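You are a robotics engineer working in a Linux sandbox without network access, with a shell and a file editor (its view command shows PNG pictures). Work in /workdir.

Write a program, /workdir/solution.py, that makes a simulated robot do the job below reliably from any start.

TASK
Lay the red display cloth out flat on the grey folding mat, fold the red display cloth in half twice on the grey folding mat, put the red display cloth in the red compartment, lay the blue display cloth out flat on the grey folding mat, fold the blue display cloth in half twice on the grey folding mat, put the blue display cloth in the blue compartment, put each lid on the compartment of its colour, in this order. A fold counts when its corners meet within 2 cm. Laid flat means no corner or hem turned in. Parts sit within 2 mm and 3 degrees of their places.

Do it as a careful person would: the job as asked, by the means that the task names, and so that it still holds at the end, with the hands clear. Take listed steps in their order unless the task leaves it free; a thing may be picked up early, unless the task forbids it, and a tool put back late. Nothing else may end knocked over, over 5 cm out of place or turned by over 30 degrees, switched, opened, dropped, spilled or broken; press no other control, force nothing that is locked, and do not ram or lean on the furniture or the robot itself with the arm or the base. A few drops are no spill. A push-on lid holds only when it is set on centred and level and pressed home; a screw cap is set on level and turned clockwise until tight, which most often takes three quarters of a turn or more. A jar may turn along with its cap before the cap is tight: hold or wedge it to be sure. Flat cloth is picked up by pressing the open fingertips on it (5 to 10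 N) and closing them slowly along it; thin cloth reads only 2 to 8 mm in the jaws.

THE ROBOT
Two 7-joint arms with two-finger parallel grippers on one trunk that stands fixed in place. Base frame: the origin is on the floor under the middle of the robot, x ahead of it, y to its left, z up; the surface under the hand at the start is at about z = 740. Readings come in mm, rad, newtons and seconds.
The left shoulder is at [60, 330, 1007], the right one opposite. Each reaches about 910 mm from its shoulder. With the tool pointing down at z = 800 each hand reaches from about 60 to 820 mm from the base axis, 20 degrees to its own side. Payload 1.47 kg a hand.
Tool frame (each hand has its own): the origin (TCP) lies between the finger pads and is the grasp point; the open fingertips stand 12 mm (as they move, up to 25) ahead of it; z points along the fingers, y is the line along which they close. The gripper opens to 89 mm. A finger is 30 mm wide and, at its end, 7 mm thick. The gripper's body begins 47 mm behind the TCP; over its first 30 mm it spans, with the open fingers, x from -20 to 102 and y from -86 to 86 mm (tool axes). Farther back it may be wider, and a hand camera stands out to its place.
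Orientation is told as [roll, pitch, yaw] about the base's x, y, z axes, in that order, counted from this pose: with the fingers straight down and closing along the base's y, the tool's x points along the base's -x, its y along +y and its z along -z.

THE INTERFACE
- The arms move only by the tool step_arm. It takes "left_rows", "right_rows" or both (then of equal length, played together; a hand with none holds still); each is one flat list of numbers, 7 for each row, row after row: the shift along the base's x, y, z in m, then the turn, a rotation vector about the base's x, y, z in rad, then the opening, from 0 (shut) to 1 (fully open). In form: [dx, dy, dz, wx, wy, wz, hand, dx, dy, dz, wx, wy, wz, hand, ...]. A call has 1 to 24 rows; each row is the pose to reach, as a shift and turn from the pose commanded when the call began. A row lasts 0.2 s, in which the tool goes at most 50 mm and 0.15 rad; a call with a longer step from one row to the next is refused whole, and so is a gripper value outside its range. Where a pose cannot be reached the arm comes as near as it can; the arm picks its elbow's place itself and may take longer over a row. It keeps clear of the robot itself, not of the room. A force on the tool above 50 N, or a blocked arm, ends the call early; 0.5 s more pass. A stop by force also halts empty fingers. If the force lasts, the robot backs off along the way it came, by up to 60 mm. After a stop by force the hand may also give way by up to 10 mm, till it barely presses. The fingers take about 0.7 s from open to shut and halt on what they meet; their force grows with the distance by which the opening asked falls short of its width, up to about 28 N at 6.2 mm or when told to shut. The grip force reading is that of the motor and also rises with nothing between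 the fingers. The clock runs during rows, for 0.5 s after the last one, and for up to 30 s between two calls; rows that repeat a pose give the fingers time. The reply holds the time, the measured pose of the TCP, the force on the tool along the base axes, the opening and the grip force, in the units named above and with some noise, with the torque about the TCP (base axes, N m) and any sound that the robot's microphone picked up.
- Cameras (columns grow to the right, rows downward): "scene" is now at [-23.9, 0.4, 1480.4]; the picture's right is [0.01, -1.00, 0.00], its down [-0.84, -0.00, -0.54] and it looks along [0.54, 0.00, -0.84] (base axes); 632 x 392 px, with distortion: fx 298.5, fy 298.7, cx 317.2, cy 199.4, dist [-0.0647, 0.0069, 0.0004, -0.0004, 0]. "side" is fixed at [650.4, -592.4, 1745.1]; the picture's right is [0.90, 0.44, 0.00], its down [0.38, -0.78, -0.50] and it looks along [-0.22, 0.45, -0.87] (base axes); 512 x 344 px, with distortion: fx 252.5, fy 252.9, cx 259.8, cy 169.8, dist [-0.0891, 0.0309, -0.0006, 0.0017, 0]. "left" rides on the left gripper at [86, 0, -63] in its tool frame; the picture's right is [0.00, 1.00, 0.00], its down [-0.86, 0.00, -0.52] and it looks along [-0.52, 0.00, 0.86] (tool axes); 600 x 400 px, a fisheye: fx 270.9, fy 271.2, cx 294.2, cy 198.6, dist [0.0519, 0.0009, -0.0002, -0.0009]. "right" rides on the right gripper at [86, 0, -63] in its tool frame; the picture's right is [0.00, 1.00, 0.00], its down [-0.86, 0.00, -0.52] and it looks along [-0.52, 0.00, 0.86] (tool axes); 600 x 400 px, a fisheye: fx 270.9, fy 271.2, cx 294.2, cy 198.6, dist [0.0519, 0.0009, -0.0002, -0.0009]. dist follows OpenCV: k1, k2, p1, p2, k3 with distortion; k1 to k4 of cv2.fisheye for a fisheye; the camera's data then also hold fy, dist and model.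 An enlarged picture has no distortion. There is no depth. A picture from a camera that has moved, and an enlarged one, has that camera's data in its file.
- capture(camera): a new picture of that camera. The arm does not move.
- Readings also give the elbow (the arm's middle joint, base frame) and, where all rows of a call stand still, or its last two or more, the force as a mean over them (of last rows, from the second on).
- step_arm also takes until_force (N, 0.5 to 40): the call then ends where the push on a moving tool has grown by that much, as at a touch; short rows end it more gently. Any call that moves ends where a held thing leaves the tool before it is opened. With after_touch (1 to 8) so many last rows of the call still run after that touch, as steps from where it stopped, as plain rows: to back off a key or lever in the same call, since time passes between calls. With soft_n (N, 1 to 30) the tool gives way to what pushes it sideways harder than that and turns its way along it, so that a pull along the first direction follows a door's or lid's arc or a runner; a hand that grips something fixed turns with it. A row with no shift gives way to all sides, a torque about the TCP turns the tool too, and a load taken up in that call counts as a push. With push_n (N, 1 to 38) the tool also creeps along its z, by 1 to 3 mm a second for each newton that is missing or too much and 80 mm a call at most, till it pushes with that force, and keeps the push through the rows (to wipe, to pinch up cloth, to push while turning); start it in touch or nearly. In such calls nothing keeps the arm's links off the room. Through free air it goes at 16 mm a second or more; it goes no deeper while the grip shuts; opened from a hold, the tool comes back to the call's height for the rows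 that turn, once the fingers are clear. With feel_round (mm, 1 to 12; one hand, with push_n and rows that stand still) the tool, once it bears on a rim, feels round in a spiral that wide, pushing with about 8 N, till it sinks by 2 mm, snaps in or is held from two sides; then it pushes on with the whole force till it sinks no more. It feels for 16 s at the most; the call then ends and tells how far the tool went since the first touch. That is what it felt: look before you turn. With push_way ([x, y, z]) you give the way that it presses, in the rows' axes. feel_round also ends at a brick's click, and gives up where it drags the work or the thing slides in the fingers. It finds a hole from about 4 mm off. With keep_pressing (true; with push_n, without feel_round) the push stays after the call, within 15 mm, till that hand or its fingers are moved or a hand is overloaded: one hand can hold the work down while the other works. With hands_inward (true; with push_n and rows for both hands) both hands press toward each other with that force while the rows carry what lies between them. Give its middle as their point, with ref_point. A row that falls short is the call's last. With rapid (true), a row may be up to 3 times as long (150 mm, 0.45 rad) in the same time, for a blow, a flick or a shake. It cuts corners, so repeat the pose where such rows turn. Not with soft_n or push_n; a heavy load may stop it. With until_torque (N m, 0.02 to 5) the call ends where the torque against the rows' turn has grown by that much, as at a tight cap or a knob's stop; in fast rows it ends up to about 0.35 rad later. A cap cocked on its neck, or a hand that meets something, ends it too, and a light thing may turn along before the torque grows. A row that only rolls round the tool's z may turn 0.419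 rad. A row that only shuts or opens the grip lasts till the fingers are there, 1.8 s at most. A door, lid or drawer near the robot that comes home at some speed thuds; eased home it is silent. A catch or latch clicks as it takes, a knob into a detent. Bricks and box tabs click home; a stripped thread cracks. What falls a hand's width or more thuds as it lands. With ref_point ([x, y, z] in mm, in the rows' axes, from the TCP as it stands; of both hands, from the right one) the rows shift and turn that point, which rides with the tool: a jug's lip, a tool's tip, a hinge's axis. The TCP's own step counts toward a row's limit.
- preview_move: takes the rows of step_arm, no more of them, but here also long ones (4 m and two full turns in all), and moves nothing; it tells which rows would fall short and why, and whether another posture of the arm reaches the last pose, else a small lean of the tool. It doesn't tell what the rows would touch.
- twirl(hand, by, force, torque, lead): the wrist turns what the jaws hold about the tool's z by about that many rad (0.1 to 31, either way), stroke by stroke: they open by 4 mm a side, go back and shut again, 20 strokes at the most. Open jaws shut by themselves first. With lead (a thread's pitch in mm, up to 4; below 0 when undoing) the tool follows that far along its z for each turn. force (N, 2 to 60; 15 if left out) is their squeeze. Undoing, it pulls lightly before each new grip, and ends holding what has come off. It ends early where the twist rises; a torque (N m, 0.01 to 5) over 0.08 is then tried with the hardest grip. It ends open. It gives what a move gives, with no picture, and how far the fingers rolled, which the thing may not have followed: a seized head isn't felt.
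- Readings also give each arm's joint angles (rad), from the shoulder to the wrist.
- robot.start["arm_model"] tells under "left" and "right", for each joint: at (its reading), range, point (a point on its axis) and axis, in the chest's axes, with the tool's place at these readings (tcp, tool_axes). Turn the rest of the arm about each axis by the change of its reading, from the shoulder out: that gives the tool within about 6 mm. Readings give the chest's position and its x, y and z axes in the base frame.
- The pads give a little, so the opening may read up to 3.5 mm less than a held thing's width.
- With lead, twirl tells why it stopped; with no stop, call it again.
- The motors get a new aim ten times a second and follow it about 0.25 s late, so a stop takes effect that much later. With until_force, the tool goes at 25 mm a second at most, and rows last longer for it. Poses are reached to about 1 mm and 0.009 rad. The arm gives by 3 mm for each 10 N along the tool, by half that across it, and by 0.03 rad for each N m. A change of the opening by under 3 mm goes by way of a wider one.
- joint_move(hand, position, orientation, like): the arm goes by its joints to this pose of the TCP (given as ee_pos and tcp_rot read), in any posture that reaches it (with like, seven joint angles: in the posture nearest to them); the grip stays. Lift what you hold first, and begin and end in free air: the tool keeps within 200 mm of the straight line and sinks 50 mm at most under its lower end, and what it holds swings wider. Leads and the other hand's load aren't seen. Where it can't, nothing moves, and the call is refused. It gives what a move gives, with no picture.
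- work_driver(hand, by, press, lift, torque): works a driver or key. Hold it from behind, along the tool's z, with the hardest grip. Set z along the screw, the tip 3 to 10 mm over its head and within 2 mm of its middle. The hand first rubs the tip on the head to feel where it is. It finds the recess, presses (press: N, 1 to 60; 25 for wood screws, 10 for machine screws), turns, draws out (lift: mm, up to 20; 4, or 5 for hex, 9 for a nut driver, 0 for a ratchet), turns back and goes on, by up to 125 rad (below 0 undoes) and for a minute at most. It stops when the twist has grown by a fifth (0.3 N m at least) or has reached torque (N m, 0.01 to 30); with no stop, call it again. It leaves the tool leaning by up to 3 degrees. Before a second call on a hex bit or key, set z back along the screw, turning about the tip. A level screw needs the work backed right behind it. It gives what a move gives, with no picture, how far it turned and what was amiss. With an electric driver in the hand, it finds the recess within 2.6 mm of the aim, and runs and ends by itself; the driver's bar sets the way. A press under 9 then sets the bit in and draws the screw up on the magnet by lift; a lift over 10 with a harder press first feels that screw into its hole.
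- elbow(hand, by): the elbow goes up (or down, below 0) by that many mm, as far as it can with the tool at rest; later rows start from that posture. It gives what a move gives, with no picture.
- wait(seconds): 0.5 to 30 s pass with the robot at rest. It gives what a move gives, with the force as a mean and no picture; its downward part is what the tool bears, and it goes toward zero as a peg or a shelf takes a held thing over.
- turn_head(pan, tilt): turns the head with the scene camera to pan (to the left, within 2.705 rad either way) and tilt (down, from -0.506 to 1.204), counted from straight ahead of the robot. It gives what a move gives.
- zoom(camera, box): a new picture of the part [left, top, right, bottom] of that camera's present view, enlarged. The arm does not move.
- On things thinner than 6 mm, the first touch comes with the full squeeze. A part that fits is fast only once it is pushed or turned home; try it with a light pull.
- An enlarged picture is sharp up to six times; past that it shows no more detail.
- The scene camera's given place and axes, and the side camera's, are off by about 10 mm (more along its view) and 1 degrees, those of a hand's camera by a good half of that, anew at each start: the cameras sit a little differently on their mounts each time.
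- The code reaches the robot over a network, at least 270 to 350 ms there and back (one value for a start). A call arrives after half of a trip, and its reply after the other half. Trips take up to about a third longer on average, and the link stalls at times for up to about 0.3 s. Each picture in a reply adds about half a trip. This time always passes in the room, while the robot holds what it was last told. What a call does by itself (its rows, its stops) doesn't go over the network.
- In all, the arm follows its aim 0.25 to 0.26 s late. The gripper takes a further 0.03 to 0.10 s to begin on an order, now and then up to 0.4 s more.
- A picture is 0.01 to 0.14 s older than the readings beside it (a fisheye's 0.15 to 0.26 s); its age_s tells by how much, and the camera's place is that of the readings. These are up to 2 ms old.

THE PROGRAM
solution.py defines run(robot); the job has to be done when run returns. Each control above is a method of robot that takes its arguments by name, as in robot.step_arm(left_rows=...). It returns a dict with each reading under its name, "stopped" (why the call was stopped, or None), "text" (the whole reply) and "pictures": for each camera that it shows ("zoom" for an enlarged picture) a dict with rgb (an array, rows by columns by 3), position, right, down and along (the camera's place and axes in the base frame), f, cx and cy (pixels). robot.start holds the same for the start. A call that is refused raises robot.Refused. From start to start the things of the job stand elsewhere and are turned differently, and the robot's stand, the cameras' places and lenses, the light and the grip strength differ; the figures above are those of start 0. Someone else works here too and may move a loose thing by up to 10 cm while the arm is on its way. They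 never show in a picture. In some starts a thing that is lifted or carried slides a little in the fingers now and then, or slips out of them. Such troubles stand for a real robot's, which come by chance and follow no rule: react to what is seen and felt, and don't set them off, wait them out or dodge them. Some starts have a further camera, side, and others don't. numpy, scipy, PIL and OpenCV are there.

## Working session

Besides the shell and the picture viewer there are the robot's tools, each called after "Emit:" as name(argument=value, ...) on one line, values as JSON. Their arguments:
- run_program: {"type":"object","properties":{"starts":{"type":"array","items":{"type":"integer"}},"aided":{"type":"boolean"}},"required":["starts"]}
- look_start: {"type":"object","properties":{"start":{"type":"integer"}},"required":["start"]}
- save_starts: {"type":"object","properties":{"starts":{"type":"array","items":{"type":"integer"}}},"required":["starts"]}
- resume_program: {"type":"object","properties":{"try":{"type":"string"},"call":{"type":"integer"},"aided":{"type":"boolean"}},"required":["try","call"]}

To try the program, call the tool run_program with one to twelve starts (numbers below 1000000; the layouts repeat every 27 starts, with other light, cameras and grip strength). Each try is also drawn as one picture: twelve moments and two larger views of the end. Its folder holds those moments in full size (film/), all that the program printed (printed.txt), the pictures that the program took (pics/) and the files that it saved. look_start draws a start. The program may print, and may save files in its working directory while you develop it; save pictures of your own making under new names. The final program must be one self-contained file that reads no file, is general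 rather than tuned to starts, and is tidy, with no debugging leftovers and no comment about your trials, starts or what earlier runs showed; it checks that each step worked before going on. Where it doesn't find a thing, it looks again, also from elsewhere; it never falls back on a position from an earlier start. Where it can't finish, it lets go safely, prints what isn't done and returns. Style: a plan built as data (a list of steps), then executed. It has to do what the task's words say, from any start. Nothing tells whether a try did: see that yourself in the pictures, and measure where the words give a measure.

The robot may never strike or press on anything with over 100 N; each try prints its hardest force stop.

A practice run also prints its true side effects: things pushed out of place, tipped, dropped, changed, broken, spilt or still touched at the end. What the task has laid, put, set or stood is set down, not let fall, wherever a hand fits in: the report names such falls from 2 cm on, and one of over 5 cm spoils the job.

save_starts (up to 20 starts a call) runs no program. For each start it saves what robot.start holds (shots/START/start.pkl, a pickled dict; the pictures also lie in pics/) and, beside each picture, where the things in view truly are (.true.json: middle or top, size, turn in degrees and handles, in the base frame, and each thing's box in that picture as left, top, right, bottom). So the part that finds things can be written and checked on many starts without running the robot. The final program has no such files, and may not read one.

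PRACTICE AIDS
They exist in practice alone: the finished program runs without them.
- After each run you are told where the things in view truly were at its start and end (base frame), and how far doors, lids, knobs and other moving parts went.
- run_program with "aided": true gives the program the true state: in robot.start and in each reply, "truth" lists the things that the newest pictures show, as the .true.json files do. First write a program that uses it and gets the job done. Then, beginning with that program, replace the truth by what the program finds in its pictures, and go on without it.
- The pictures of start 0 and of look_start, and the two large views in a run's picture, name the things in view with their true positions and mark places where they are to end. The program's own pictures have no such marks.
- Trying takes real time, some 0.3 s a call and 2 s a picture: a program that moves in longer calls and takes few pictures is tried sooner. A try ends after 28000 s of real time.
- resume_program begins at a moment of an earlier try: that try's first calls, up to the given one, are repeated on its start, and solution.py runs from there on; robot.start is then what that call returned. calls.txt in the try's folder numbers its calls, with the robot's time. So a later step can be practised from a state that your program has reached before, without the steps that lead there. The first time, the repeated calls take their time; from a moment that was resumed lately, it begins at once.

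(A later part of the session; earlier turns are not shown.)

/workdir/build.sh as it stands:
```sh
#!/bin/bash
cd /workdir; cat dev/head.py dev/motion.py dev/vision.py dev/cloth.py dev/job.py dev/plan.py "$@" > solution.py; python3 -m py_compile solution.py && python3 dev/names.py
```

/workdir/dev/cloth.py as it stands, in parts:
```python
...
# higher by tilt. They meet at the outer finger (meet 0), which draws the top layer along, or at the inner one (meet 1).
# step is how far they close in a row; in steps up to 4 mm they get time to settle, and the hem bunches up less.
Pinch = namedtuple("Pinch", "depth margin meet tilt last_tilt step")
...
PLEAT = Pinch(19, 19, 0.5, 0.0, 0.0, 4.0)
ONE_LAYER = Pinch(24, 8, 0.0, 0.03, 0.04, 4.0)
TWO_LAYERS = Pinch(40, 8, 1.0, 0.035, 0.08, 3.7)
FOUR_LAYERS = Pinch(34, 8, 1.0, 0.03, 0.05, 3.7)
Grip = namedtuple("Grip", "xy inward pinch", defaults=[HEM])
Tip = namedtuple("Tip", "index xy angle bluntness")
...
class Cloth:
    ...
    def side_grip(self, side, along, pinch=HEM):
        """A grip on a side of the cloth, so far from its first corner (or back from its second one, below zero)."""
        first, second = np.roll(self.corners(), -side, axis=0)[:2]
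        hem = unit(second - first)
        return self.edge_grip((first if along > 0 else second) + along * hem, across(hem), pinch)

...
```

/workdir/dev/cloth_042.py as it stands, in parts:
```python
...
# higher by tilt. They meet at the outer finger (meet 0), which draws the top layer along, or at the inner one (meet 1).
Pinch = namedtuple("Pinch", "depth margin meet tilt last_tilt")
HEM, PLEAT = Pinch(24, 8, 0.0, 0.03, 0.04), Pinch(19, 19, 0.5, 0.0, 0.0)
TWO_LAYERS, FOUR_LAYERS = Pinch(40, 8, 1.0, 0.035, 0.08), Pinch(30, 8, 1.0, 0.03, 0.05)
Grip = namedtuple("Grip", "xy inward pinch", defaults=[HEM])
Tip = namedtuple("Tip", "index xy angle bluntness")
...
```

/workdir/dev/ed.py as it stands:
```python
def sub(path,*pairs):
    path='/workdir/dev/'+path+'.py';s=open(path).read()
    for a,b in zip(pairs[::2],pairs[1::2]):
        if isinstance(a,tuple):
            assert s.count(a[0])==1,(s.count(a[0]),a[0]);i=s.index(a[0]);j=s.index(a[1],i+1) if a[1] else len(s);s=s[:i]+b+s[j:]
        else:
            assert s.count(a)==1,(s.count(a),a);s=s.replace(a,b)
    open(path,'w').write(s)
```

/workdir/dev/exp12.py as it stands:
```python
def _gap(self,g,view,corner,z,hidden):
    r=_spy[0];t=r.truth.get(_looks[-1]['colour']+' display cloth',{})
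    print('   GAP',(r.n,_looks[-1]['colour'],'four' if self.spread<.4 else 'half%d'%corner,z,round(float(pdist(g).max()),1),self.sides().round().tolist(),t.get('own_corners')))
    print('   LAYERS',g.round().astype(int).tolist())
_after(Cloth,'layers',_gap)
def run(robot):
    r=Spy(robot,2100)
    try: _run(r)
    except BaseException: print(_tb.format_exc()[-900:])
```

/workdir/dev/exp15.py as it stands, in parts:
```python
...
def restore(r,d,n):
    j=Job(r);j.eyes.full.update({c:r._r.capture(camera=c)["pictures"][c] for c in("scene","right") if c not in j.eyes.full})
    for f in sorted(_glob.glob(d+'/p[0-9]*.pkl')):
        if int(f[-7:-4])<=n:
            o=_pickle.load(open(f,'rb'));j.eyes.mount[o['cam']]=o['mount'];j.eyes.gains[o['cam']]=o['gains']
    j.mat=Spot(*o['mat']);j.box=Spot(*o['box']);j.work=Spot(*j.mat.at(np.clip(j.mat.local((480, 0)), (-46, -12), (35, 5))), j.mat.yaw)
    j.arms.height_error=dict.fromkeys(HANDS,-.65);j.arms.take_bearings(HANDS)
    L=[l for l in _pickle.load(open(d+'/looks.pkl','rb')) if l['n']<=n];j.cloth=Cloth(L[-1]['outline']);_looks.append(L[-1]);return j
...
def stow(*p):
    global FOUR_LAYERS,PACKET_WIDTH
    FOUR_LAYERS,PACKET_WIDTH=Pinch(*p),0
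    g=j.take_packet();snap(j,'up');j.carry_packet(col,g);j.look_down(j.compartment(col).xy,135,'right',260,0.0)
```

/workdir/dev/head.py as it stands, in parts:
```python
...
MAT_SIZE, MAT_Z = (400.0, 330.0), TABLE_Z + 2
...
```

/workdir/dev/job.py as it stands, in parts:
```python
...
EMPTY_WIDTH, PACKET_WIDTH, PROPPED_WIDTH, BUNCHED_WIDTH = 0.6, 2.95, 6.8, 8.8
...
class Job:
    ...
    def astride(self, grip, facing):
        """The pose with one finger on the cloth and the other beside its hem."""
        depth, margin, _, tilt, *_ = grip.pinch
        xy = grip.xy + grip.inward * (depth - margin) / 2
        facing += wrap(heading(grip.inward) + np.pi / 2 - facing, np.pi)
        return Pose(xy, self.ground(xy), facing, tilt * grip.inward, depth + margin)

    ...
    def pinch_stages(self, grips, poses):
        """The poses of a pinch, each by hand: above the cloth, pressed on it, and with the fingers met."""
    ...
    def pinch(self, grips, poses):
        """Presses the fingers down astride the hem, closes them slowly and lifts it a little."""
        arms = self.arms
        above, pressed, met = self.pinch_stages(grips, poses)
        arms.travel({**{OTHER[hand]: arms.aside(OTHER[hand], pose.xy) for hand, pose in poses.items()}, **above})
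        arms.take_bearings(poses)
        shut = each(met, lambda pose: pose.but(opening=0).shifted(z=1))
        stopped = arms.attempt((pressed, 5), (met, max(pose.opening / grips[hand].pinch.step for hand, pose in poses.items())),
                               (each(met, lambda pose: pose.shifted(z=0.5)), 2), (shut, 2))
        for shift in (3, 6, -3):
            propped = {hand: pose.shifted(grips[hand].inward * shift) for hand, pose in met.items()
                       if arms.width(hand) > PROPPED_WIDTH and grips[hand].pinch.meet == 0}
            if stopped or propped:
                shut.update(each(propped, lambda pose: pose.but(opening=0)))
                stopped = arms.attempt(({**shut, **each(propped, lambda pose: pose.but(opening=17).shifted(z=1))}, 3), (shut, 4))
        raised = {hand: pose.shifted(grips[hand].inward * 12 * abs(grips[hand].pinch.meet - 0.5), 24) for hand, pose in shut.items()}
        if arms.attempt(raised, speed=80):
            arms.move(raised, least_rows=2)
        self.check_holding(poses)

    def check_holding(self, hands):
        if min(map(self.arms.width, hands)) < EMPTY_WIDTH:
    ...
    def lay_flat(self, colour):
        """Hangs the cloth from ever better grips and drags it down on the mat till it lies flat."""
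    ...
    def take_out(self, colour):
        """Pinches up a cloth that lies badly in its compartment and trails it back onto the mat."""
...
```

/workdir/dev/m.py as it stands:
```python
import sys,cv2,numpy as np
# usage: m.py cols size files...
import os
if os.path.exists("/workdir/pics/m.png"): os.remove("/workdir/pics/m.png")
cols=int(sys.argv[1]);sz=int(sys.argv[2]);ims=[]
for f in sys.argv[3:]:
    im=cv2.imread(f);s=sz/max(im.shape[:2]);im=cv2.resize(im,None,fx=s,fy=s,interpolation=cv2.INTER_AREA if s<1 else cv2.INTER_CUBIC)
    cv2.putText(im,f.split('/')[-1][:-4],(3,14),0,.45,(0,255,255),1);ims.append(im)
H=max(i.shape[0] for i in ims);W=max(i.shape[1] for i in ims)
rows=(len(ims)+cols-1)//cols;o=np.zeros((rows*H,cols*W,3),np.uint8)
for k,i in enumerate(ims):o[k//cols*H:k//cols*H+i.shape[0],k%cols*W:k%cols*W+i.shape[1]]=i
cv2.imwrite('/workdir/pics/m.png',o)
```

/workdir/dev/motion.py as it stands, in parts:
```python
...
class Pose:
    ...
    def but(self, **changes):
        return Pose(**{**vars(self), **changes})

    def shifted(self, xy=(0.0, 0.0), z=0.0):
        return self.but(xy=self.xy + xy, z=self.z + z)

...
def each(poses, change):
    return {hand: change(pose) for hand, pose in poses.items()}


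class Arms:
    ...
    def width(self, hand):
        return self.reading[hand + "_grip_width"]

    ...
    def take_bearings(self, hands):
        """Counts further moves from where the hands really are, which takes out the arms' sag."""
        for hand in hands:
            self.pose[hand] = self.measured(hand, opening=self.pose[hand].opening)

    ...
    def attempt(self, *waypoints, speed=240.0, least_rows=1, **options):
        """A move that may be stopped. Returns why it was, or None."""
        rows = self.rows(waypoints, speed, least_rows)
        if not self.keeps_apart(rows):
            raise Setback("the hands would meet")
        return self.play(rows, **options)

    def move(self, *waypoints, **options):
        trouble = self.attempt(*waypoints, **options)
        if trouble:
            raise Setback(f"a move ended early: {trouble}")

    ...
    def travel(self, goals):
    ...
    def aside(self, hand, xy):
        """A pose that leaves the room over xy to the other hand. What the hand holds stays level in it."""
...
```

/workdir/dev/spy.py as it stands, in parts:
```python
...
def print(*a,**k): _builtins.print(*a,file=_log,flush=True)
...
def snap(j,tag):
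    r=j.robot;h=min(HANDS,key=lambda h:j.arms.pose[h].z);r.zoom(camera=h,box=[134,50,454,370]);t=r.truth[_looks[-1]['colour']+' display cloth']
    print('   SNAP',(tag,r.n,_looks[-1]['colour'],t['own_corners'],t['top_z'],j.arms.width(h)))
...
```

Emit:
resume_program(try="044_start11", call=89, aided=true)

```text
start 11: the program ran to its end; ended at 272 s after 13 calls; force stops 0; side effects: none; picture: runs/047_start11/film.png
truly, at the start (base frame, mm): red display cloth middle [579.0, 381.0, 758.0], its own corners [[613.0, 343.0, 741.0], [596.0, 282.0, 759.0], [541.0, 286.0, 750.0], [571.0, 484.0, 741.0]], 28% lying open; grey folding mat top [640.0, 86.0, 742.0], turned -90.0 degrees; red compartment top [537.0, -197.0, 746.0], turned -90.0 degrees; blue display cloth middle [735.0, 377.0, 758.0], its own corners [[704.0, 401.0, 741.0], [723.0, 464.0, 761.0], [769.0, 482.0, 741.0], [707.0, 312.0, 779.0]], 23% lying open; blue compartment top [713.0, -197.0, 746.0], turned -90.0 degrees; red box lid middle [813.0, -427.0, 756.0], turned 150.0 degrees; blue box lid middle [564.0, -412.0, 756.0], turned -86.0 degrees; cloth box middle [625.0, -197.0, 762.0], turned -90.0 degrees
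truly, at the end (base frame, mm): red display cloth middle [544.0, -198.0, 752.0], its own corners [[485.0, -134.0, 758.0], [478.0, -146.0, 751.0], [480.0, -145.0, 752.0], [488.0, -136.0, 747.0]], 26% lying open; grey folding mat top [640.0, 86.0, 742.0], turned -90.0 degrees; red compartment top [537.0, -197.0, 746.0], turned -90.0 degrees; blue display cloth middle [735.0, 377.0, 758.0], its own corners [[704.0, 401.0, 741.0], [723.0, 464.0, 761.0], [769.0, 482.0, 741.0], [707.0, 312.0, 779.0]], 23% lying open; blue compartment top [713.0, -197.0, 746.0], turned -90.0 degrees; red box lid middle [813.0, -427.0, 756.0], turned 150.0 degrees; blue box lid middle [564.0, -412.0, 756.0], turned -86.0 degrees; cloth box middle [625.0, -197.0, 762.0], turned -90.0 degrees
```

Emit:
resume_program(try="044_start11", call=89, aided=true)

```text
start 11: the program ran to its end; ended at 263 s after 13 calls; force stops 0; side effects: none; picture: runs/048_start11/film.png
truly, at the start (base frame, mm): red display cloth middle [579.0, 381.0, 758.0], its own corners [[613.0, 343.0, 741.0], [596.0, 282.0, 759.0], [541.0, 286.0, 750.0], [571.0, 484.0, 741.0]], 28% lying open; grey folding mat top [640.0, 86.0, 742.0], turned -90.0 degrees; red compartment top [537.0, -197.0, 746.0], turned -90.0 degrees; blue display cloth middle [735.0, 377.0, 758.0], its own corners [[704.0, 401.0, 741.0], [723.0, 464.0, 761.0], [769.0, 482.0, 741.0], [707.0, 312.0, 779.0]], 23% lying open; blue compartment top [713.0, -197.0, 746.0], turned -90.0 degrees; red box lid middle [813.0, -427.0, 756.0], turned 150.0 degrees; blue box lid middle [564.0, -412.0, 756.0], turned -86.0 degrees; cloth box middle [625.0, -197.0, 762.0], turned -90.0 degrees
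truly, at the end (base frame, mm): red display cloth middle [541.0, -196.0, 752.0], its own corners [[478.0, -137.0, 758.0], [473.0, -148.0, 752.0], [477.0, -146.0, 753.0], [483.0, -133.0, 747.0]], 26% lying open; grey folding mat top [640.0, 86.0, 742.0], turned -90.0 degrees; red compartment top [537.0, -197.0, 746.0], turned -90.0 degrees; blue display cloth middle [735.0, 377.0, 758.0], its own corners [[704.0, 401.0, 741.0], [723.0, 464.0, 761.0], [769.0, 482.0, 741.0], [707.0, 312.0, 779.0]], 23% lying open; blue compartment top [713.0, -197.0, 746.0], turned -90.0 degrees; red box lid middle [813.0, -427.0, 756.0], turned 150.0 degrees; blue box lid middle [564.0, -412.0, 756.0], turned -86.0 degrees; cloth box middle [625.0, -197.0, 762.0], turned -90.0 degrees
```

Emit:
resume_program(try="044_start11", call=89, aided=true)

```text
start 11: the program ran to its end; ended at 272 s after 13 calls; force stops 0; side effects: none; picture: runs/049_start11/film.png
truly, at the start (base frame, mm): red display cloth middle [579.0, 381.0, 758.0], its own corners [[613.0, 343.0, 741.0], [596.0, 282.0, 759.0], [541.0, 286.0, 750.0], [571.0, 484.0, 741.0]], 28% lying open; grey folding mat top [640.0, 86.0, 742.0], turned -90.0 degrees; red compartment top [537.0, -197.0, 746.0], turned -90.0 degrees; blue display cloth middle [735.0, 377.0, 758.0], its own corners [[704.0, 401.0, 741.0], [723.0, 464.0, 761.0], [769.0, 482.0, 741.0], [707.0, 312.0, 779.0]], 23% lying open; blue compartment top [713.0, -197.0, 746.0], turned -90.0 degrees; red box lid middle [813.0, -427.0, 756.0], turned 150.0 degrees; blue box lid middle [564.0, -412.0, 756.0], turned -86.0 degrees; cloth box middle [625.0, -197.0, 762.0], turned -90.0 degrees
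truly, at the end (base frame, mm): red display cloth middle [544.0, -196.0, 752.0], its own corners [[487.0, -132.0, 758.0], [477.0, -145.0, 751.0], [478.0, -143.0, 752.0], [491.0, -129.0, 747.0]], 26% lying open; grey folding mat top [640.0, 86.0, 742.0], turned -90.0 degrees; red compartment top [537.0, -197.0, 746.0], turned -90.0 degrees; blue display cloth middle [735.0, 377.0, 758.0], its own corners [[704.0, 401.0, 741.0], [723.0, 464.0, 761.0], [769.0, 482.0, 741.0], [707.0, 312.0, 779.0]], 23% lying open; blue compartment top [713.0, -197.0, 746.0], turned -90.0 degrees; red box lid middle [813.0, -427.0, 756.0], turned 150.0 degrees; blue box lid middle [564.0, -412.0, 756.0], turned -86.0 degrees; cloth box middle [625.0, -197.0, 762.0], turned -90.0 degrees
```

```bash
cd /workdir; for d in $(ls -d runs/04[7-9]_*); do echo $d; grep "EXP\|#[23] pinch<\|SNAP\|Error\|release" $d/log.txt | cut -c1-150; done; python3 dev/m.py 6 250 $(for d in $(ls -d runs/04[7-9]_*); do ls $d/p0*.png | sed -n '1p;$p'; done)
```

```text
runs/047_start11
   EXP 044_start11 90 stow(42,8,1.0,0.03,0.05,4.0)
#2 pinch<take_packet  r41 t254.0 | R n22 [610.4,173.3,771.1] F[-3,-1,11] w6.2 g15 j-0.2,0.3,1.0,2.1
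#3 pinch<take_packet  r46 t255.7 | R n2 [615.4,170.5,785.1] F[1,0,-1] w5.3 g28 j-0.2,0.3,1.0,2.1
   SNAP ('up', 4, 'red', [[710.0, 208.0, 753.0], [701.0, 216.0, 749.0], [700.0, 211.0, 751.0], [709.0, 210.0, 743.0]], 789.0, 5.3)
#9 release<carry_packet  r84 t269.4 | R n6 [514.7,-235.5,819.9] F[0,0,0] w25.9 g0 j-0.1,0.0,0.7,0.2
runs/048_start11
   EXP 044_start11 90 stow(47,8,1.0,0.03,0.05,4.0)
#2 pinch<take_packet  r17 t245.5 | R n23 [616.4,175.5,772.2] F[-3,0,10] w7.5 g16 j-0.2,0.4,1.0,2.0
#3 pinch<take_packet  r22 t247.5 | R n2 [621.1,172.4,787.2] F[0,0,1] w6.3 g13 j-0.2,0.4,1.0,2.0
   SNAP ('up', 4, 'red', [[706.0, 212.0, 753.0], [697.0, 220.0, 749.0], [697.0, 215.0, 751.0], [705.0, 213.0, 743.0]], 791.0, 6.3)
#9 release<carry_packet  r62 t261.0 | R n6 [515.2,-228.3,822.0] F[0,0,0] w26.1 g0 j-0.1,0.0,0.7,0.2
runs/049_start11
   EXP 044_start11 90 stow(42,8,1.0,0.03,0.05,4.7)
#2 pinch<take_packet  r49 t253.6 | R n20 [610.2,173.4,771.3] F[-4,1,11] w6.0 g15 j-0.2,0.3,1.0,2.1
#3 pinch<take_packet  r55 t255.4 | R n2 [616.4,170.0,784.9] F[1,0,-1] w4.1 g28 j-0.2,0.3,1.0,2.1
   SNAP ('up', 4, 'red', [[709.0, 210.0, 754.0], [698.0, 218.0, 748.0], [698.0, 213.0, 750.0], [708.0, 212.0, 743.0]], 793.0, 4.1)
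#9 release<carry_packet  r102 t269.6 | R n6 [514.9,-234.9,819.5] F[1,0,0] w26.3 g0 j-0.1,0.0,0.7,0.2
```

View /workdir/pics/m.png

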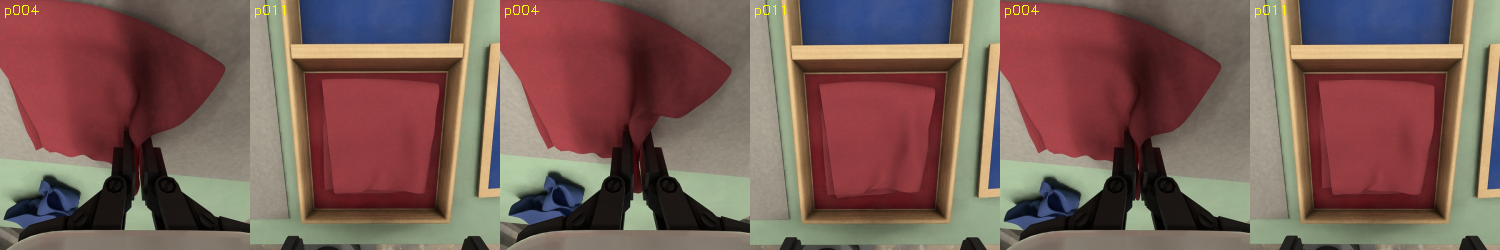

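```bash
cd /workdir; python3 - <<'E'
import re,glob,collections,numpy as np
R=[]
for d in sorted(glob.glob('/workdir/runs/04[2-4]_*')):
    t0=0;p=None
    for l in open(d+'/log.txt'):
        m=re.match(r'#\d+ (\S+).* t([\d.]+) \| . n(\d+)',l)
        if m:
            t=float(m[2]);w=float(re.search(r' w(-?[\d.]+)',l.split('|')[-1])[1])
            if p: R.append(p+[w,t-t0]);p=None
            if m[1].startswith('pinch<lay') and int(m[3])>14 and w<20 and l.count('|')==1:
                p=[t-t0,w,float(re.search(r' g(\d+)',l)[1]),*eval(re.search(r'F(\[.*?\])',l)[1])]
            t0=t
R=np.array(R);np.set_printoptions(precision=1,suppress=True,linewidth=200)
for s in(R[:,0]<7,R[:,0]>7): print(s.sum(),'\n',np.percentile(R[s],[0,10,50,90,100],axis=0),(R[s][:,-2]<.6).mean())
# where the time goes
T=collections.Counter();Rr=collections.Counter()
for d in sorted(glob.glob('/workdir/runs/044_*')):
    t0=r0=0
    for l in open(d+'/log.txt'):
        m=re.match(r'#\d+ (\S+).* r(\d+) t([\d.]*)',l)
        if m:
            Rr[m[1]]+=int(m[2])-r0;r0=int(m[2])
            if m[3]: T[m[1]]+=float(m[3])-t0;t0=float(m[3])
print([(k,round(v/12),Rr[k]//12) for k,v in T.most_common(16)])
E
```

```text
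124 
 [[ 2.4  0.   0.  -5.  -4.   2.   0.   1.1]
 [ 4.   1.9 16.  -3.  -3.   7.3  1.7  1.2]
 [ 4.3  2.8 24.   0.   0.  11.   2.5  1.4]
 [ 4.7  9.  28.   3.   3.  15.   8.2  7.6]
 [ 5.3 15.5 29.   5.   6.  18.  10.5 12.5]] 0.008064516129032258
64 
 [[13.5  1.9  3.  -7.  -4.   3.   1.7  1.2]
 [13.6  2.2  6.  -4.  -3.   8.   2.   1.2]
 [13.7  2.8 10.   0.   0.  10.   2.5  1.3]
 [14.   6.3 13.7  2.   3.  14.   3.6  2. ]
 [14.3  8.9 14.   4.   4.  17.   9.6 12.1]] 0.0
[('pinch<lay_flat', 448, 899), ('spread_out<lay_flat', 138, 363), ('look_down<see_cloth', 130, 143), ('stroke<smooth_corners', 124, 143), ('pinch<fold_over', 72, 149), ('drag_out<lay_flat', 63, 167), ('stroke<fold_over', 36, 62), ('release<spread_out', 29, 57), ('look_down<survey', 27, 21), ('survey', 21, 13), ('release<drag_out', 20, 37), ('stroke<quarter', 17, 27), ('fold_over<halve', 16, 45), ('clear_view<search_cloth', 13, 7), ('fold_over<quarter', 13, 47), ('strip_fingers<see_cloth', 12, 7)]
```

```bash
cd /workdir/dev; python3 - <<'E'
from ed import sub
sub('cloth',
('''# step is how far they close''','''Grip = namedtuple'''),
'''Pinch = namedtuple("Pinch", "depth margin meet tilt last_tilt")
HEM, PLEAT = Pinch(24, 8, 0.0, 0.03, 0.04), Pinch(19, 19, 0.5, 0.0, 0.0)
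TWO_LAYERS, FOUR_LAYERS = Pinch(40, 8, 1.0, 0.035, 0.08), Pinch(43, 8, 1.0, 0.03, 0.05)
''')
sub('job',"ONE_LAYER","HEM",
('''        shut = each(met, lambda pose: pose.but(opening=0).shifted(z=1))''','''        self.check_holding(poses)

    def check_holding'''),
'''        shut = each(met, lambda pose: pose.but(opening=0).shifted(z=1))
        stopped = arms.attempt((pressed, 5), (met, max(pose.opening for pose in poses.values()) / 4),
                               (each(met, lambda pose: pose.shifted(z=1)), 3))
        for shift in (3, 6, -3):
            propped = {hand: pose.shifted(grips[hand].inward * shift) for hand, pose in met.items()
                       if arms.width(hand) > PROPPED_WIDTH and grips[hand].pinch.meet == 0}
            if stopped or propped:
                shut.update(each(propped, lambda pose: pose.but(opening=0)))
                closing = {hand: pose.but(opening=met[hand].opening) for hand, pose in shut.items()}
                stopped = arms.attempt(({**closing, **each(propped, lambda pose: pose.but(opening=17).shifted(z=1))}, 3), (closing, 4))
        raised = {hand: pose.shifted(grips[hand].inward * 12 * abs(grips[hand].pinch.meet - 0.5), 24) for hand, pose in shut.items()}
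        if arms.attempt(shut, (shut, 3), raised, speed=80):
            arms.move(raised, least_rows=2)
''')
E
cd ..; ./build.sh dev/spy.py dev/exp12.py dev/exp15.py
cat > dev/queue.txt <<'E'
044_start11 90 stow(43,8,1.0,0.03,0.05);j.take_out(col);j.lay_flat(col)
E
```

```text
(no output)
```

Emit:
resume_program(try="044_start11", call=89, aided=true)

```text
start 11: the program ran to its end; ended at 295 s after 23 calls; force stops 0; side effects: none; picture: runs/050_start11/film.png
truly, at the start (base frame, mm): red display cloth middle [579.0, 381.0, 758.0], its own corners [[613.0, 343.0, 741.0], [596.0, 282.0, 759.0], [541.0, 286.0, 750.0], [571.0, 484.0, 741.0]], 28% lying open; grey folding mat top [640.0, 86.0, 742.0], turned -90.0 degrees; red compartment top [537.0, -197.0, 746.0], turned -90.0 degrees; blue display cloth middle [735.0, 377.0, 758.0], its own corners [[704.0, 401.0, 741.0], [723.0, 464.0, 761.0], [769.0, 482.0, 741.0], [707.0, 312.0, 779.0]], 23% lying open; blue compartment top [713.0, -197.0, 746.0], turned -90.0 degrees; red box lid middle [813.0, -427.0, 756.0], turned 150.0 degrees; blue box lid middle [564.0, -412.0, 756.0], turned -86.0 degrees; cloth box middle [625.0, -197.0, 762.0], turned -90.0 degrees
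truly, at the end (base frame, mm): red display cloth middle [503.0, 296.0, 752.0], its own corners [[519.0, 323.0, 741.0], [548.0, 308.0, 742.0], [534.0, 373.0, 741.0], [548.0, 243.0, 747.0]], 21% lying open; grey folding mat top [640.0, 86.0, 742.0], turned -90.0 degrees; red compartment top [537.0, -197.0, 746.0], turned -90.0 degrees; blue display cloth middle [735.0, 377.0, 758.0], its own corners [[704.0, 401.0, 741.0], [723.0, 464.0, 761.0], [769.0, 482.0, 741.0], [707.0, 312.0, 779.0]], 23% lying open; blue compartment top [713.0, -197.0, 746.0], turned -90.0 degrees; red box lid middle [813.0, -427.0, 756.0], turned 150.0 degrees; blue box lid middle [564.0, -412.0, 756.0], turned -86.0 degrees; cloth box middle [625.0, -197.0, 762.0], turned -90.0 degrees
```

```bash
cd /workdir; grep "pinch<\|CLOTH\|Error\|Trying" runs/050_*/log.txt | sed -E 's/ j[-0-9.,]+//g; s/\[[-0-9.,]+\] F/F/g' | cut -c1-130; tail -5 runs/050_*/log.txt | cut -c1-200
```

```text
#1 pinch<take_packet  r4 t239.9 | L n12 F[0,0,0] w89.1 g0 | R n12 F[0,0,-1] w50.9 g0
#2 pinch<take_packet  r16 t244.9 | R n21 F[-3,1,9] w9.6 g13
#3 pinch<take_packet  r24 t247.4 | R n6 F[0,0,0] w6.5 g23
#12 pinch<take_out  r71 t267.1 | L n14 F[0,0,-1] w89.1 g0 | R n14 F[-1,0,0] w38.5 g0
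#13 pinch<take_out  r82 t271.9 | R n18 F[0,1,11] w5.8 g9
#14 pinch<take_out  r88 t274.1 | R n6 F[0,0,0] w4.3 g28
KeyError: 'left'
  File "solution.py", line 652, in box_round
    picture = dict(self.full[camera])
                   ~~~~~~~~~^^^^^^^^
KeyError: 'left'
```

```bash
cd /workdir; sed -i 's/for c in("scene","right")/for c in("scene","right","left")/' dev/exp15.py; cat >> dev/exp15.py <<'E'
def top(side,along,p,z):
    a=j.arms;g=j.cloth.side_grip(side,along,Pinch(*p));pose=j.astride(g,0 if side%2==0 else 1.57);h='left'
    above,pressed,met=j.pinch_stages({h:g},{h:pose});pressed,met=({h:x[h].but(z=MAT_Z+z)} for x in(pressed,met))
    a.travel({**above,'right':a.aside('right',g.xy)});a.take_bearings([h]);shut=each(met,lambda q:q.but(opening=0))
    a.move((pressed,5),(met,pose.opening/4),(met,2));a.move(shut,(shut,3),each(shut,lambda q:q.shifted(z=50)),speed=80);snap(j,'up')
    a.move(each(shut,lambda q:q.shifted((-60,0),z=300)));snap(j,'hi')
E
./build.sh dev/spy.py dev/exp12.py dev/exp15.py
cat > dev/queue.txt <<'E'
044_start11 90 top(2,18,(30,4,0,0,0),2.0)
044_start11 90 top(2,18,(30,4,0,-0.06,-0.1),0.5)
E
```

```text
(no output)
```

Emit:
resume_program(try="044_start11", call=89, aided=true)

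```text
start 11: the program ran to its end; ended at 250 s after 9 calls; force stops 0; side effects: display cloth red is still touched; picture: runs/051_start11/film.png
truly, at the start (base frame, mm): red display cloth middle [579.0, 381.0, 758.0], its own corners [[613.0, 343.0, 741.0], [596.0, 282.0, 759.0], [541.0, 286.0, 750.0], [571.0, 484.0, 741.0]], 28% lying open; grey folding mat top [640.0, 86.0, 742.0], turned -90.0 degrees; red compartment top [537.0, -197.0, 746.0], turned -90.0 degrees; blue display cloth middle [735.0, 377.0, 758.0], its own corners [[704.0, 401.0, 741.0], [723.0, 464.0, 761.0], [769.0, 482.0, 741.0], [707.0, 312.0, 779.0]], 23% lying open; blue compartment top [713.0, -197.0, 746.0], turned -90.0 degrees; red box lid middle [813.0, -427.0, 756.0], turned 150.0 degrees; blue box lid middle [564.0, -412.0, 756.0], turned -86.0 degrees; cloth box middle [625.0, -197.0, 762.0], turned -90.0 degrees
truly, at the end (base frame, mm): red display cloth middle [601.0, 221.0, 960.0], its own corners [[637.0, 224.0, 1046.0], [625.0, 223.0, 1044.0], [627.0, 223.0, 1067.0], [673.0, 203.0, 823.0]], 12% lying open; grey folding mat top [640.0, 86.0, 742.0], turned -90.0 degrees; red compartment top [537.0, -197.0, 746.0], turned -90.0 degrees; blue display cloth middle [735.0, 377.0, 758.0], its own corners [[704.0, 401.0, 741.0], [723.0, 464.0, 761.0], [769.0, 482.0, 741.0], [707.0, 312.0, 779.0]], 23% lying open; blue compartment top [713.0, -197.0, 746.0], turned -90.0 degrees; red box lid middle [813.0, -427.0, 756.0], turned 150.0 degrees; blue box lid middle [564.0, -412.0, 756.0], turned -86.0 degrees; cloth box middle [625.0, -197.0, 762.0], turned -90.0 degrees
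```

Emit:
resume_program(try="044_start11", call=89, aided=true)

```text
start 11: the program ran to its end; ended at 249 s after 9 calls; force stops 0; side effects: display cloth red is still touched; picture: runs/052_start11/film.png
truly, at the start (base frame, mm): red display cloth middle [579.0, 381.0, 758.0], its own corners [[613.0, 343.0, 741.0], [596.0, 282.0, 759.0], [541.0, 286.0, 750.0], [571.0, 484.0, 741.0]], 28% lying open; grey folding mat top [640.0, 86.0, 742.0], turned -90.0 degrees; red compartment top [537.0, -197.0, 746.0], turned -90.0 degrees; blue display cloth middle [735.0, 377.0, 758.0], its own corners [[704.0, 401.0, 741.0], [723.0, 464.0, 761.0], [769.0, 482.0, 741.0], [707.0, 312.0, 779.0]], 23% lying open; blue compartment top [713.0, -197.0, 746.0], turned -90.0 degrees; red box lid middle [813.0, -427.0, 756.0], turned 150.0 degrees; blue box lid middle [564.0, -412.0, 756.0], turned -86.0 degrees; cloth box middle [625.0, -197.0, 762.0], turned -90.0 degrees
truly, at the end (base frame, mm): red display cloth middle [600.0, 230.0, 881.0], its own corners [[595.0, 254.0, 742.0], [630.0, 211.0, 832.0], [628.0, 223.0, 1047.0], [667.0, 283.0, 827.0]], 15% lying open; grey folding mat top [640.0, 86.0, 742.0], turned -90.0 degrees; red compartment top [537.0, -197.0, 746.0], turned -90.0 degrees; blue display cloth middle [735.0, 377.0, 758.0], its own corners [[704.0, 401.0, 741.0], [723.0, 464.0, 761.0], [769.0, 482.0, 741.0], [707.0, 312.0, 779.0]], 23% lying open; blue compartment top [713.0, -197.0, 746.0], turned -90.0 degrees; red box lid middle [813.0, -427.0, 756.0], turned 150.0 degrees; blue box lid middle [564.0, -412.0, 756.0], turned -86.0 degrees; cloth box middle [625.0, -197.0, 762.0], turned -90.0 degrees
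```

```bash
cd /workdir; for d in $(ls -d runs/05[1-9]_*); do  cat $d/log.txt | sed -E 's/ j[-0-9.,]+//g' | grep -v zoom| cut -c1-150; done; python3 dev/m.py 6 250 $(for d in $(ls -d runs/05[1-9]_*); do ls $d/p0*.png | sed -n '1p;$p'; done)
```

```text
   EXP 044_start11 90 top(2,18,(30,4,0,0,0),2.0)
#1   r4 t238.6 | L n6 [686.0,204.4,786.5] F[0,0,0] w33.6 g0 | R n6 [480.7,-255.2,952.2] F[0,0,0] w89.0 g0
#2   r13 t243.1 | L n16 [685.4,219.3,773.1] F[-1,-1,8] w5.0 g10
#3   r22 t246.4 | L n8 [683.4,221.7,817.5] F[0,-1,1] w3.1 g28
   SNAP ('up', 4, 'red', [[699.0, 223.0, 795.0], [687.0, 222.0, 793.0], [688.0, 223.0, 816.0], [709.0, 239.0, 743.0]], 816.0, 3.1)
#5   r29 t249.0 | L n6 [622.3,221.8,1066.5] F[0,0,-1] w3.1 g28
   SNAP ('hi', 6, 'red', [[637.0, 224.0, 1046.0], [625.0, 223.0, 1044.0], [627.0, 223.0, 1067.0], [679.0, 187.0, 827.0]], 1067.0, 89.0)
   EXP 044_start11 90 top(2,18,(30,4,0,-0.06,-0.1),0.5)
#1   r5 t239.4 | L n7 [685.8,201.8,788.3] F[0,0,0] w33.6 g0 | R n7 [480.9,-255.4,953.0] F[0,0,0] w89.0 g0
#2   r12 t243.4 | L n16 [685.2,216.7,772.0] F[0,-2,7] w9.8 g16
#3   r18 t246.0 | L n8 [683.1,220.2,816.8] F[0,-1,1] w9.1 g25
   SNAP ('up', 4, 'red', [[695.0, 233.0, 755.0], [688.0, 228.0, 792.0], [687.0, 226.0, 797.0], [697.0, 235.0, 743.0]], 806.0, 9.1)
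#5   r25 t248.5 | L n6 [622.9,220.1,1066.8] F[0,0,0] w2.7 g7
   SNAP ('hi', 6, 'red', [[595.0, 254.0, 742.0], [616.0, 185.0, 835.0], [627.0, 223.0, 1047.0], [631.0, 278.0, 823.0]], 1058.0, 89.0)
```

```bash
cd /workdir; cat > dev/queue.txt <<'E'
044_start11 90 top(2,18,(32,0,0,-0.02,-0.04),3.6)
044_start11 90 top(1,-18,(36,-6,0,-0.02,-0.04),3.0)
044_start11 90 top(2,22,(44,-12,0.5,0,0),3.4)
E
```

```text
(no output)
```

Emit:
resume_program(try="044_start11", call=89, aided=true)

```text
start 11: the program ran to its end; ended at 249 s after 9 calls; force stops 0; side effects: display cloth red is still touched; picture: runs/053_start11/film.png
truly, at the start (base frame, mm): red display cloth middle [579.0, 381.0, 758.0], its own corners [[613.0, 343.0, 741.0], [596.0, 282.0, 759.0], [541.0, 286.0, 750.0], [571.0, 484.0, 741.0]], 28% lying open; grey folding mat top [640.0, 86.0, 742.0], turned -90.0 degrees; red compartment top [537.0, -197.0, 746.0], turned -90.0 degrees; blue display cloth middle [735.0, 377.0, 758.0], its own corners [[704.0, 401.0, 741.0], [723.0, 464.0, 761.0], [769.0, 482.0, 741.0], [707.0, 312.0, 779.0]], 23% lying open; blue compartment top [713.0, -197.0, 746.0], turned -90.0 degrees; red box lid middle [813.0, -427.0, 756.0], turned 150.0 degrees; blue box lid middle [564.0, -412.0, 756.0], turned -86.0 degrees; cloth box middle [625.0, -197.0, 762.0], turned -90.0 degrees
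truly, at the end (base frame, mm): red display cloth middle [607.0, 208.0, 884.0], its own corners [[613.0, 202.0, 743.0], [603.0, 260.0, 836.0], [622.0, 216.0, 1044.0], [629.0, 260.0, 816.0]], 15% lying open; grey folding mat top [640.0, 86.0, 742.0], turned -90.0 degrees; red compartment top [537.0, -197.0, 746.0], turned -90.0 degrees; blue display cloth middle [735.0, 377.0, 758.0], its own corners [[704.0, 401.0, 741.0], [723.0, 464.0, 761.0], [769.0, 482.0, 741.0], [707.0, 312.0, 779.0]], 23% lying open; blue compartment top [713.0, -197.0, 746.0], turned -90.0 degrees; red box lid middle [813.0, -427.0, 756.0], turned 150.0 degrees; blue box lid middle [564.0, -412.0, 756.0], turned -86.0 degrees; cloth box middle [625.0, -197.0, 762.0], turned -90.0 degrees
```

Emit:
resume_program(try="044_start11", call=89, aided=true)

```text
start 11: the program ran to its end; ended at 251 s after 9 calls; force stops 0; side effects: display cloth red is still touched; picture: runs/054_start11/film.png
truly, at the start (base frame, mm): red display cloth middle [579.0, 381.0, 758.0], its own corners [[613.0, 343.0, 741.0], [596.0, 282.0, 759.0], [541.0, 286.0, 750.0], [571.0, 484.0, 741.0]], 28% lying open; grey folding mat top [640.0, 86.0, 742.0], turned -90.0 degrees; red compartment top [537.0, -197.0, 746.0], turned -90.0 degrees; blue display cloth middle [735.0, 377.0, 758.0], its own corners [[704.0, 401.0, 741.0], [723.0, 464.0, 761.0], [769.0, 482.0, 741.0], [707.0, 312.0, 779.0]], 23% lying open; blue compartment top [713.0, -197.0, 746.0], turned -90.0 degrees; red box lid middle [813.0, -427.0, 756.0], turned 150.0 degrees; blue box lid middle [564.0, -412.0, 756.0], turned -86.0 degrees; cloth box middle [625.0, -197.0, 762.0], turned -90.0 degrees
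truly, at the end (base frame, mm): red display cloth middle [642.0, 166.0, 891.0], its own corners [[660.0, 144.0, 743.0], [678.0, 216.0, 817.0], [636.0, 211.0, 1056.0], [653.0, 244.0, 853.0]], 16% lying open; grey folding mat top [640.0, 86.0, 742.0], turned -90.0 degrees; red compartment top [537.0, -197.0, 746.0], turned -90.0 degrees; blue display cloth middle [735.0, 377.0, 758.0], its own corners [[704.0, 401.0, 741.0], [723.0, 464.0, 761.0], [769.0, 482.0, 741.0], [707.0, 312.0, 779.0]], 23% lying open; blue compartment top [713.0, -197.0, 746.0], turned -90.0 degrees; red box lid middle [813.0, -427.0, 756.0], turned 150.0 degrees; blue box lid middle [564.0, -412.0, 756.0], turned -86.0 degrees; cloth box middle [625.0, -197.0, 762.0], turned -90.0 degrees
```

Emit:
resume_program(try="044_start11", call=89, aided=true)

```text
start 11: the program ran to its end; ended at 250 s after 9 calls; force stops 0; side effects: display cloth red is still touched; picture: runs/055_start11/film.png
truly, at the start (base frame, mm): red display cloth middle [579.0, 381.0, 758.0], its own corners [[613.0, 343.0, 741.0], [596.0, 282.0, 759.0], [541.0, 286.0, 750.0], [571.0, 484.0, 741.0]], 28% lying open; grey folding mat top [640.0, 86.0, 742.0], turned -90.0 degrees; red compartment top [537.0, -197.0, 746.0], turned -90.0 degrees; blue display cloth middle [735.0, 377.0, 758.0], its own corners [[704.0, 401.0, 741.0], [723.0, 464.0, 761.0], [769.0, 482.0, 741.0], [707.0, 312.0, 779.0]], 23% lying open; blue compartment top [713.0, -197.0, 746.0], turned -90.0 degrees; red box lid middle [813.0, -427.0, 756.0], turned 150.0 degrees; blue box lid middle [564.0, -412.0, 756.0], turned -86.0 degrees; cloth box middle [625.0, -197.0, 762.0], turned -90.0 degrees
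truly, at the end (base frame, mm): red display cloth middle [593.0, 181.0, 895.0], its own corners [[604.0, 165.0, 743.0], [617.0, 217.0, 836.0], [631.0, 193.0, 1032.0], [645.0, 216.0, 829.0]], 14% lying open; grey folding mat top [640.0, 86.0, 742.0], turned -90.0 degrees; red compartment top [537.0, -197.0, 746.0], turned -90.0 degrees; blue display cloth middle [735.0, 377.0, 758.0], its own corners [[704.0, 401.0, 741.0], [723.0, 464.0, 761.0], [769.0, 482.0, 741.0], [707.0, 312.0, 779.0]], 23% lying open; blue compartment top [713.0, -197.0, 746.0], turned -90.0 degrees; red box lid middle [813.0, -427.0, 756.0], turned 150.0 degrees; blue box lid middle [564.0, -412.0, 756.0], turned -86.0 degrees; cloth box middle [625.0, -197.0, 762.0], turned -90.0 degrees
```

```bash
cd /workdir; for d in $(ls -d runs/05[3-9]_*); do  cat $d/log.txt | sed -E 's/ j[-0-9.,]+//g' | grep -v "zoom\|#1 "| cut -c1-150; done
```

```text
   EXP 044_start11 90 top(2,18,(32,0,0,-0.02,-0.04),3.6)
#2   r14 t243.1 | L n15 [684.7,217.3,771.6] F[-1,1,4] w5.4 g0
#3   r19 t245.5 | L n8 [684.5,216.5,820.6] F[-1,0,-1] w2.4 g19
   SNAP ('up', 4, 'red', [[695.0, 232.0, 753.0], [684.0, 243.0, 746.0], [681.0, 218.0, 795.0], [692.0, 235.0, 743.0]], 808.0, 2.4)
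#5   r26 t248.7 | L n6 [625.4,214.7,1068.6] F[-1,0,0] w2.4 g19
   SNAP ('hi', 6, 'red', [[613.0, 202.0, 743.0], [589.0, 256.0, 835.0], [622.0, 216.0, 1043.0], [629.0, 235.0, 812.0]], 1056.0, 89.0)
   EXP 044_start11 90 top(1,-18,(36,-6,0,-0.02,-0.04),3.0)
#2   r14 t244.2 | L n15 [696.1,201.6,771.7] F[-1,0,4] w3.0 g2
#3   r21 t247.6 | L n8 [695.7,201.1,819.5] F[-1,0,-1] w2.0 g28
   SNAP ('up', 4, 'red', [[720.0, 211.0, 752.0], [712.0, 218.0, 750.0], [696.0, 211.0, 807.0], [716.0, 212.0, 743.0]], 807.0, 2.0)
#5   r28 t250.3 | L n6 [635.3,200.7,1068.7] F[-1,0,0] w2.0 g28
   SNAP ('hi', 6, 'red', [[661.0, 144.0, 743.0], [643.0, 228.0, 816.0], [636.0, 211.0, 1056.0], [627.0, 252.0, 856.0]], 1056.0, 89.0)
   EXP 044_start11 90 top(2,22,(44,-12,0.5,0,0),3.4)
#2   r15 t244.3 | L n15 [682.0,189.9,771.7] F[0,1,3] w2.2 g19
#3   r21 t247.2 | L n8 [681.8,189.1,820.9] F[-1,0,-1] w2.2 g28
   SNAP ('up', 4, 'red', [[699.0, 213.0, 753.0], [689.0, 221.0, 749.0], [690.0, 194.0, 783.0], [697.0, 214.0, 743.0]], 807.0, 2.2)
#5   r27 t249.7 | L n6 [623.1,189.7,1069.0] F[0,0,-1] w2.2 g28
   SNAP ('hi', 6, 'red', [[604.0, 165.0, 743.0], [607.0, 219.0, 836.0], [631.0, 193.0, 1033.0], [638.0, 240.0, 832.0]], 1057.0, 89.0)
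```

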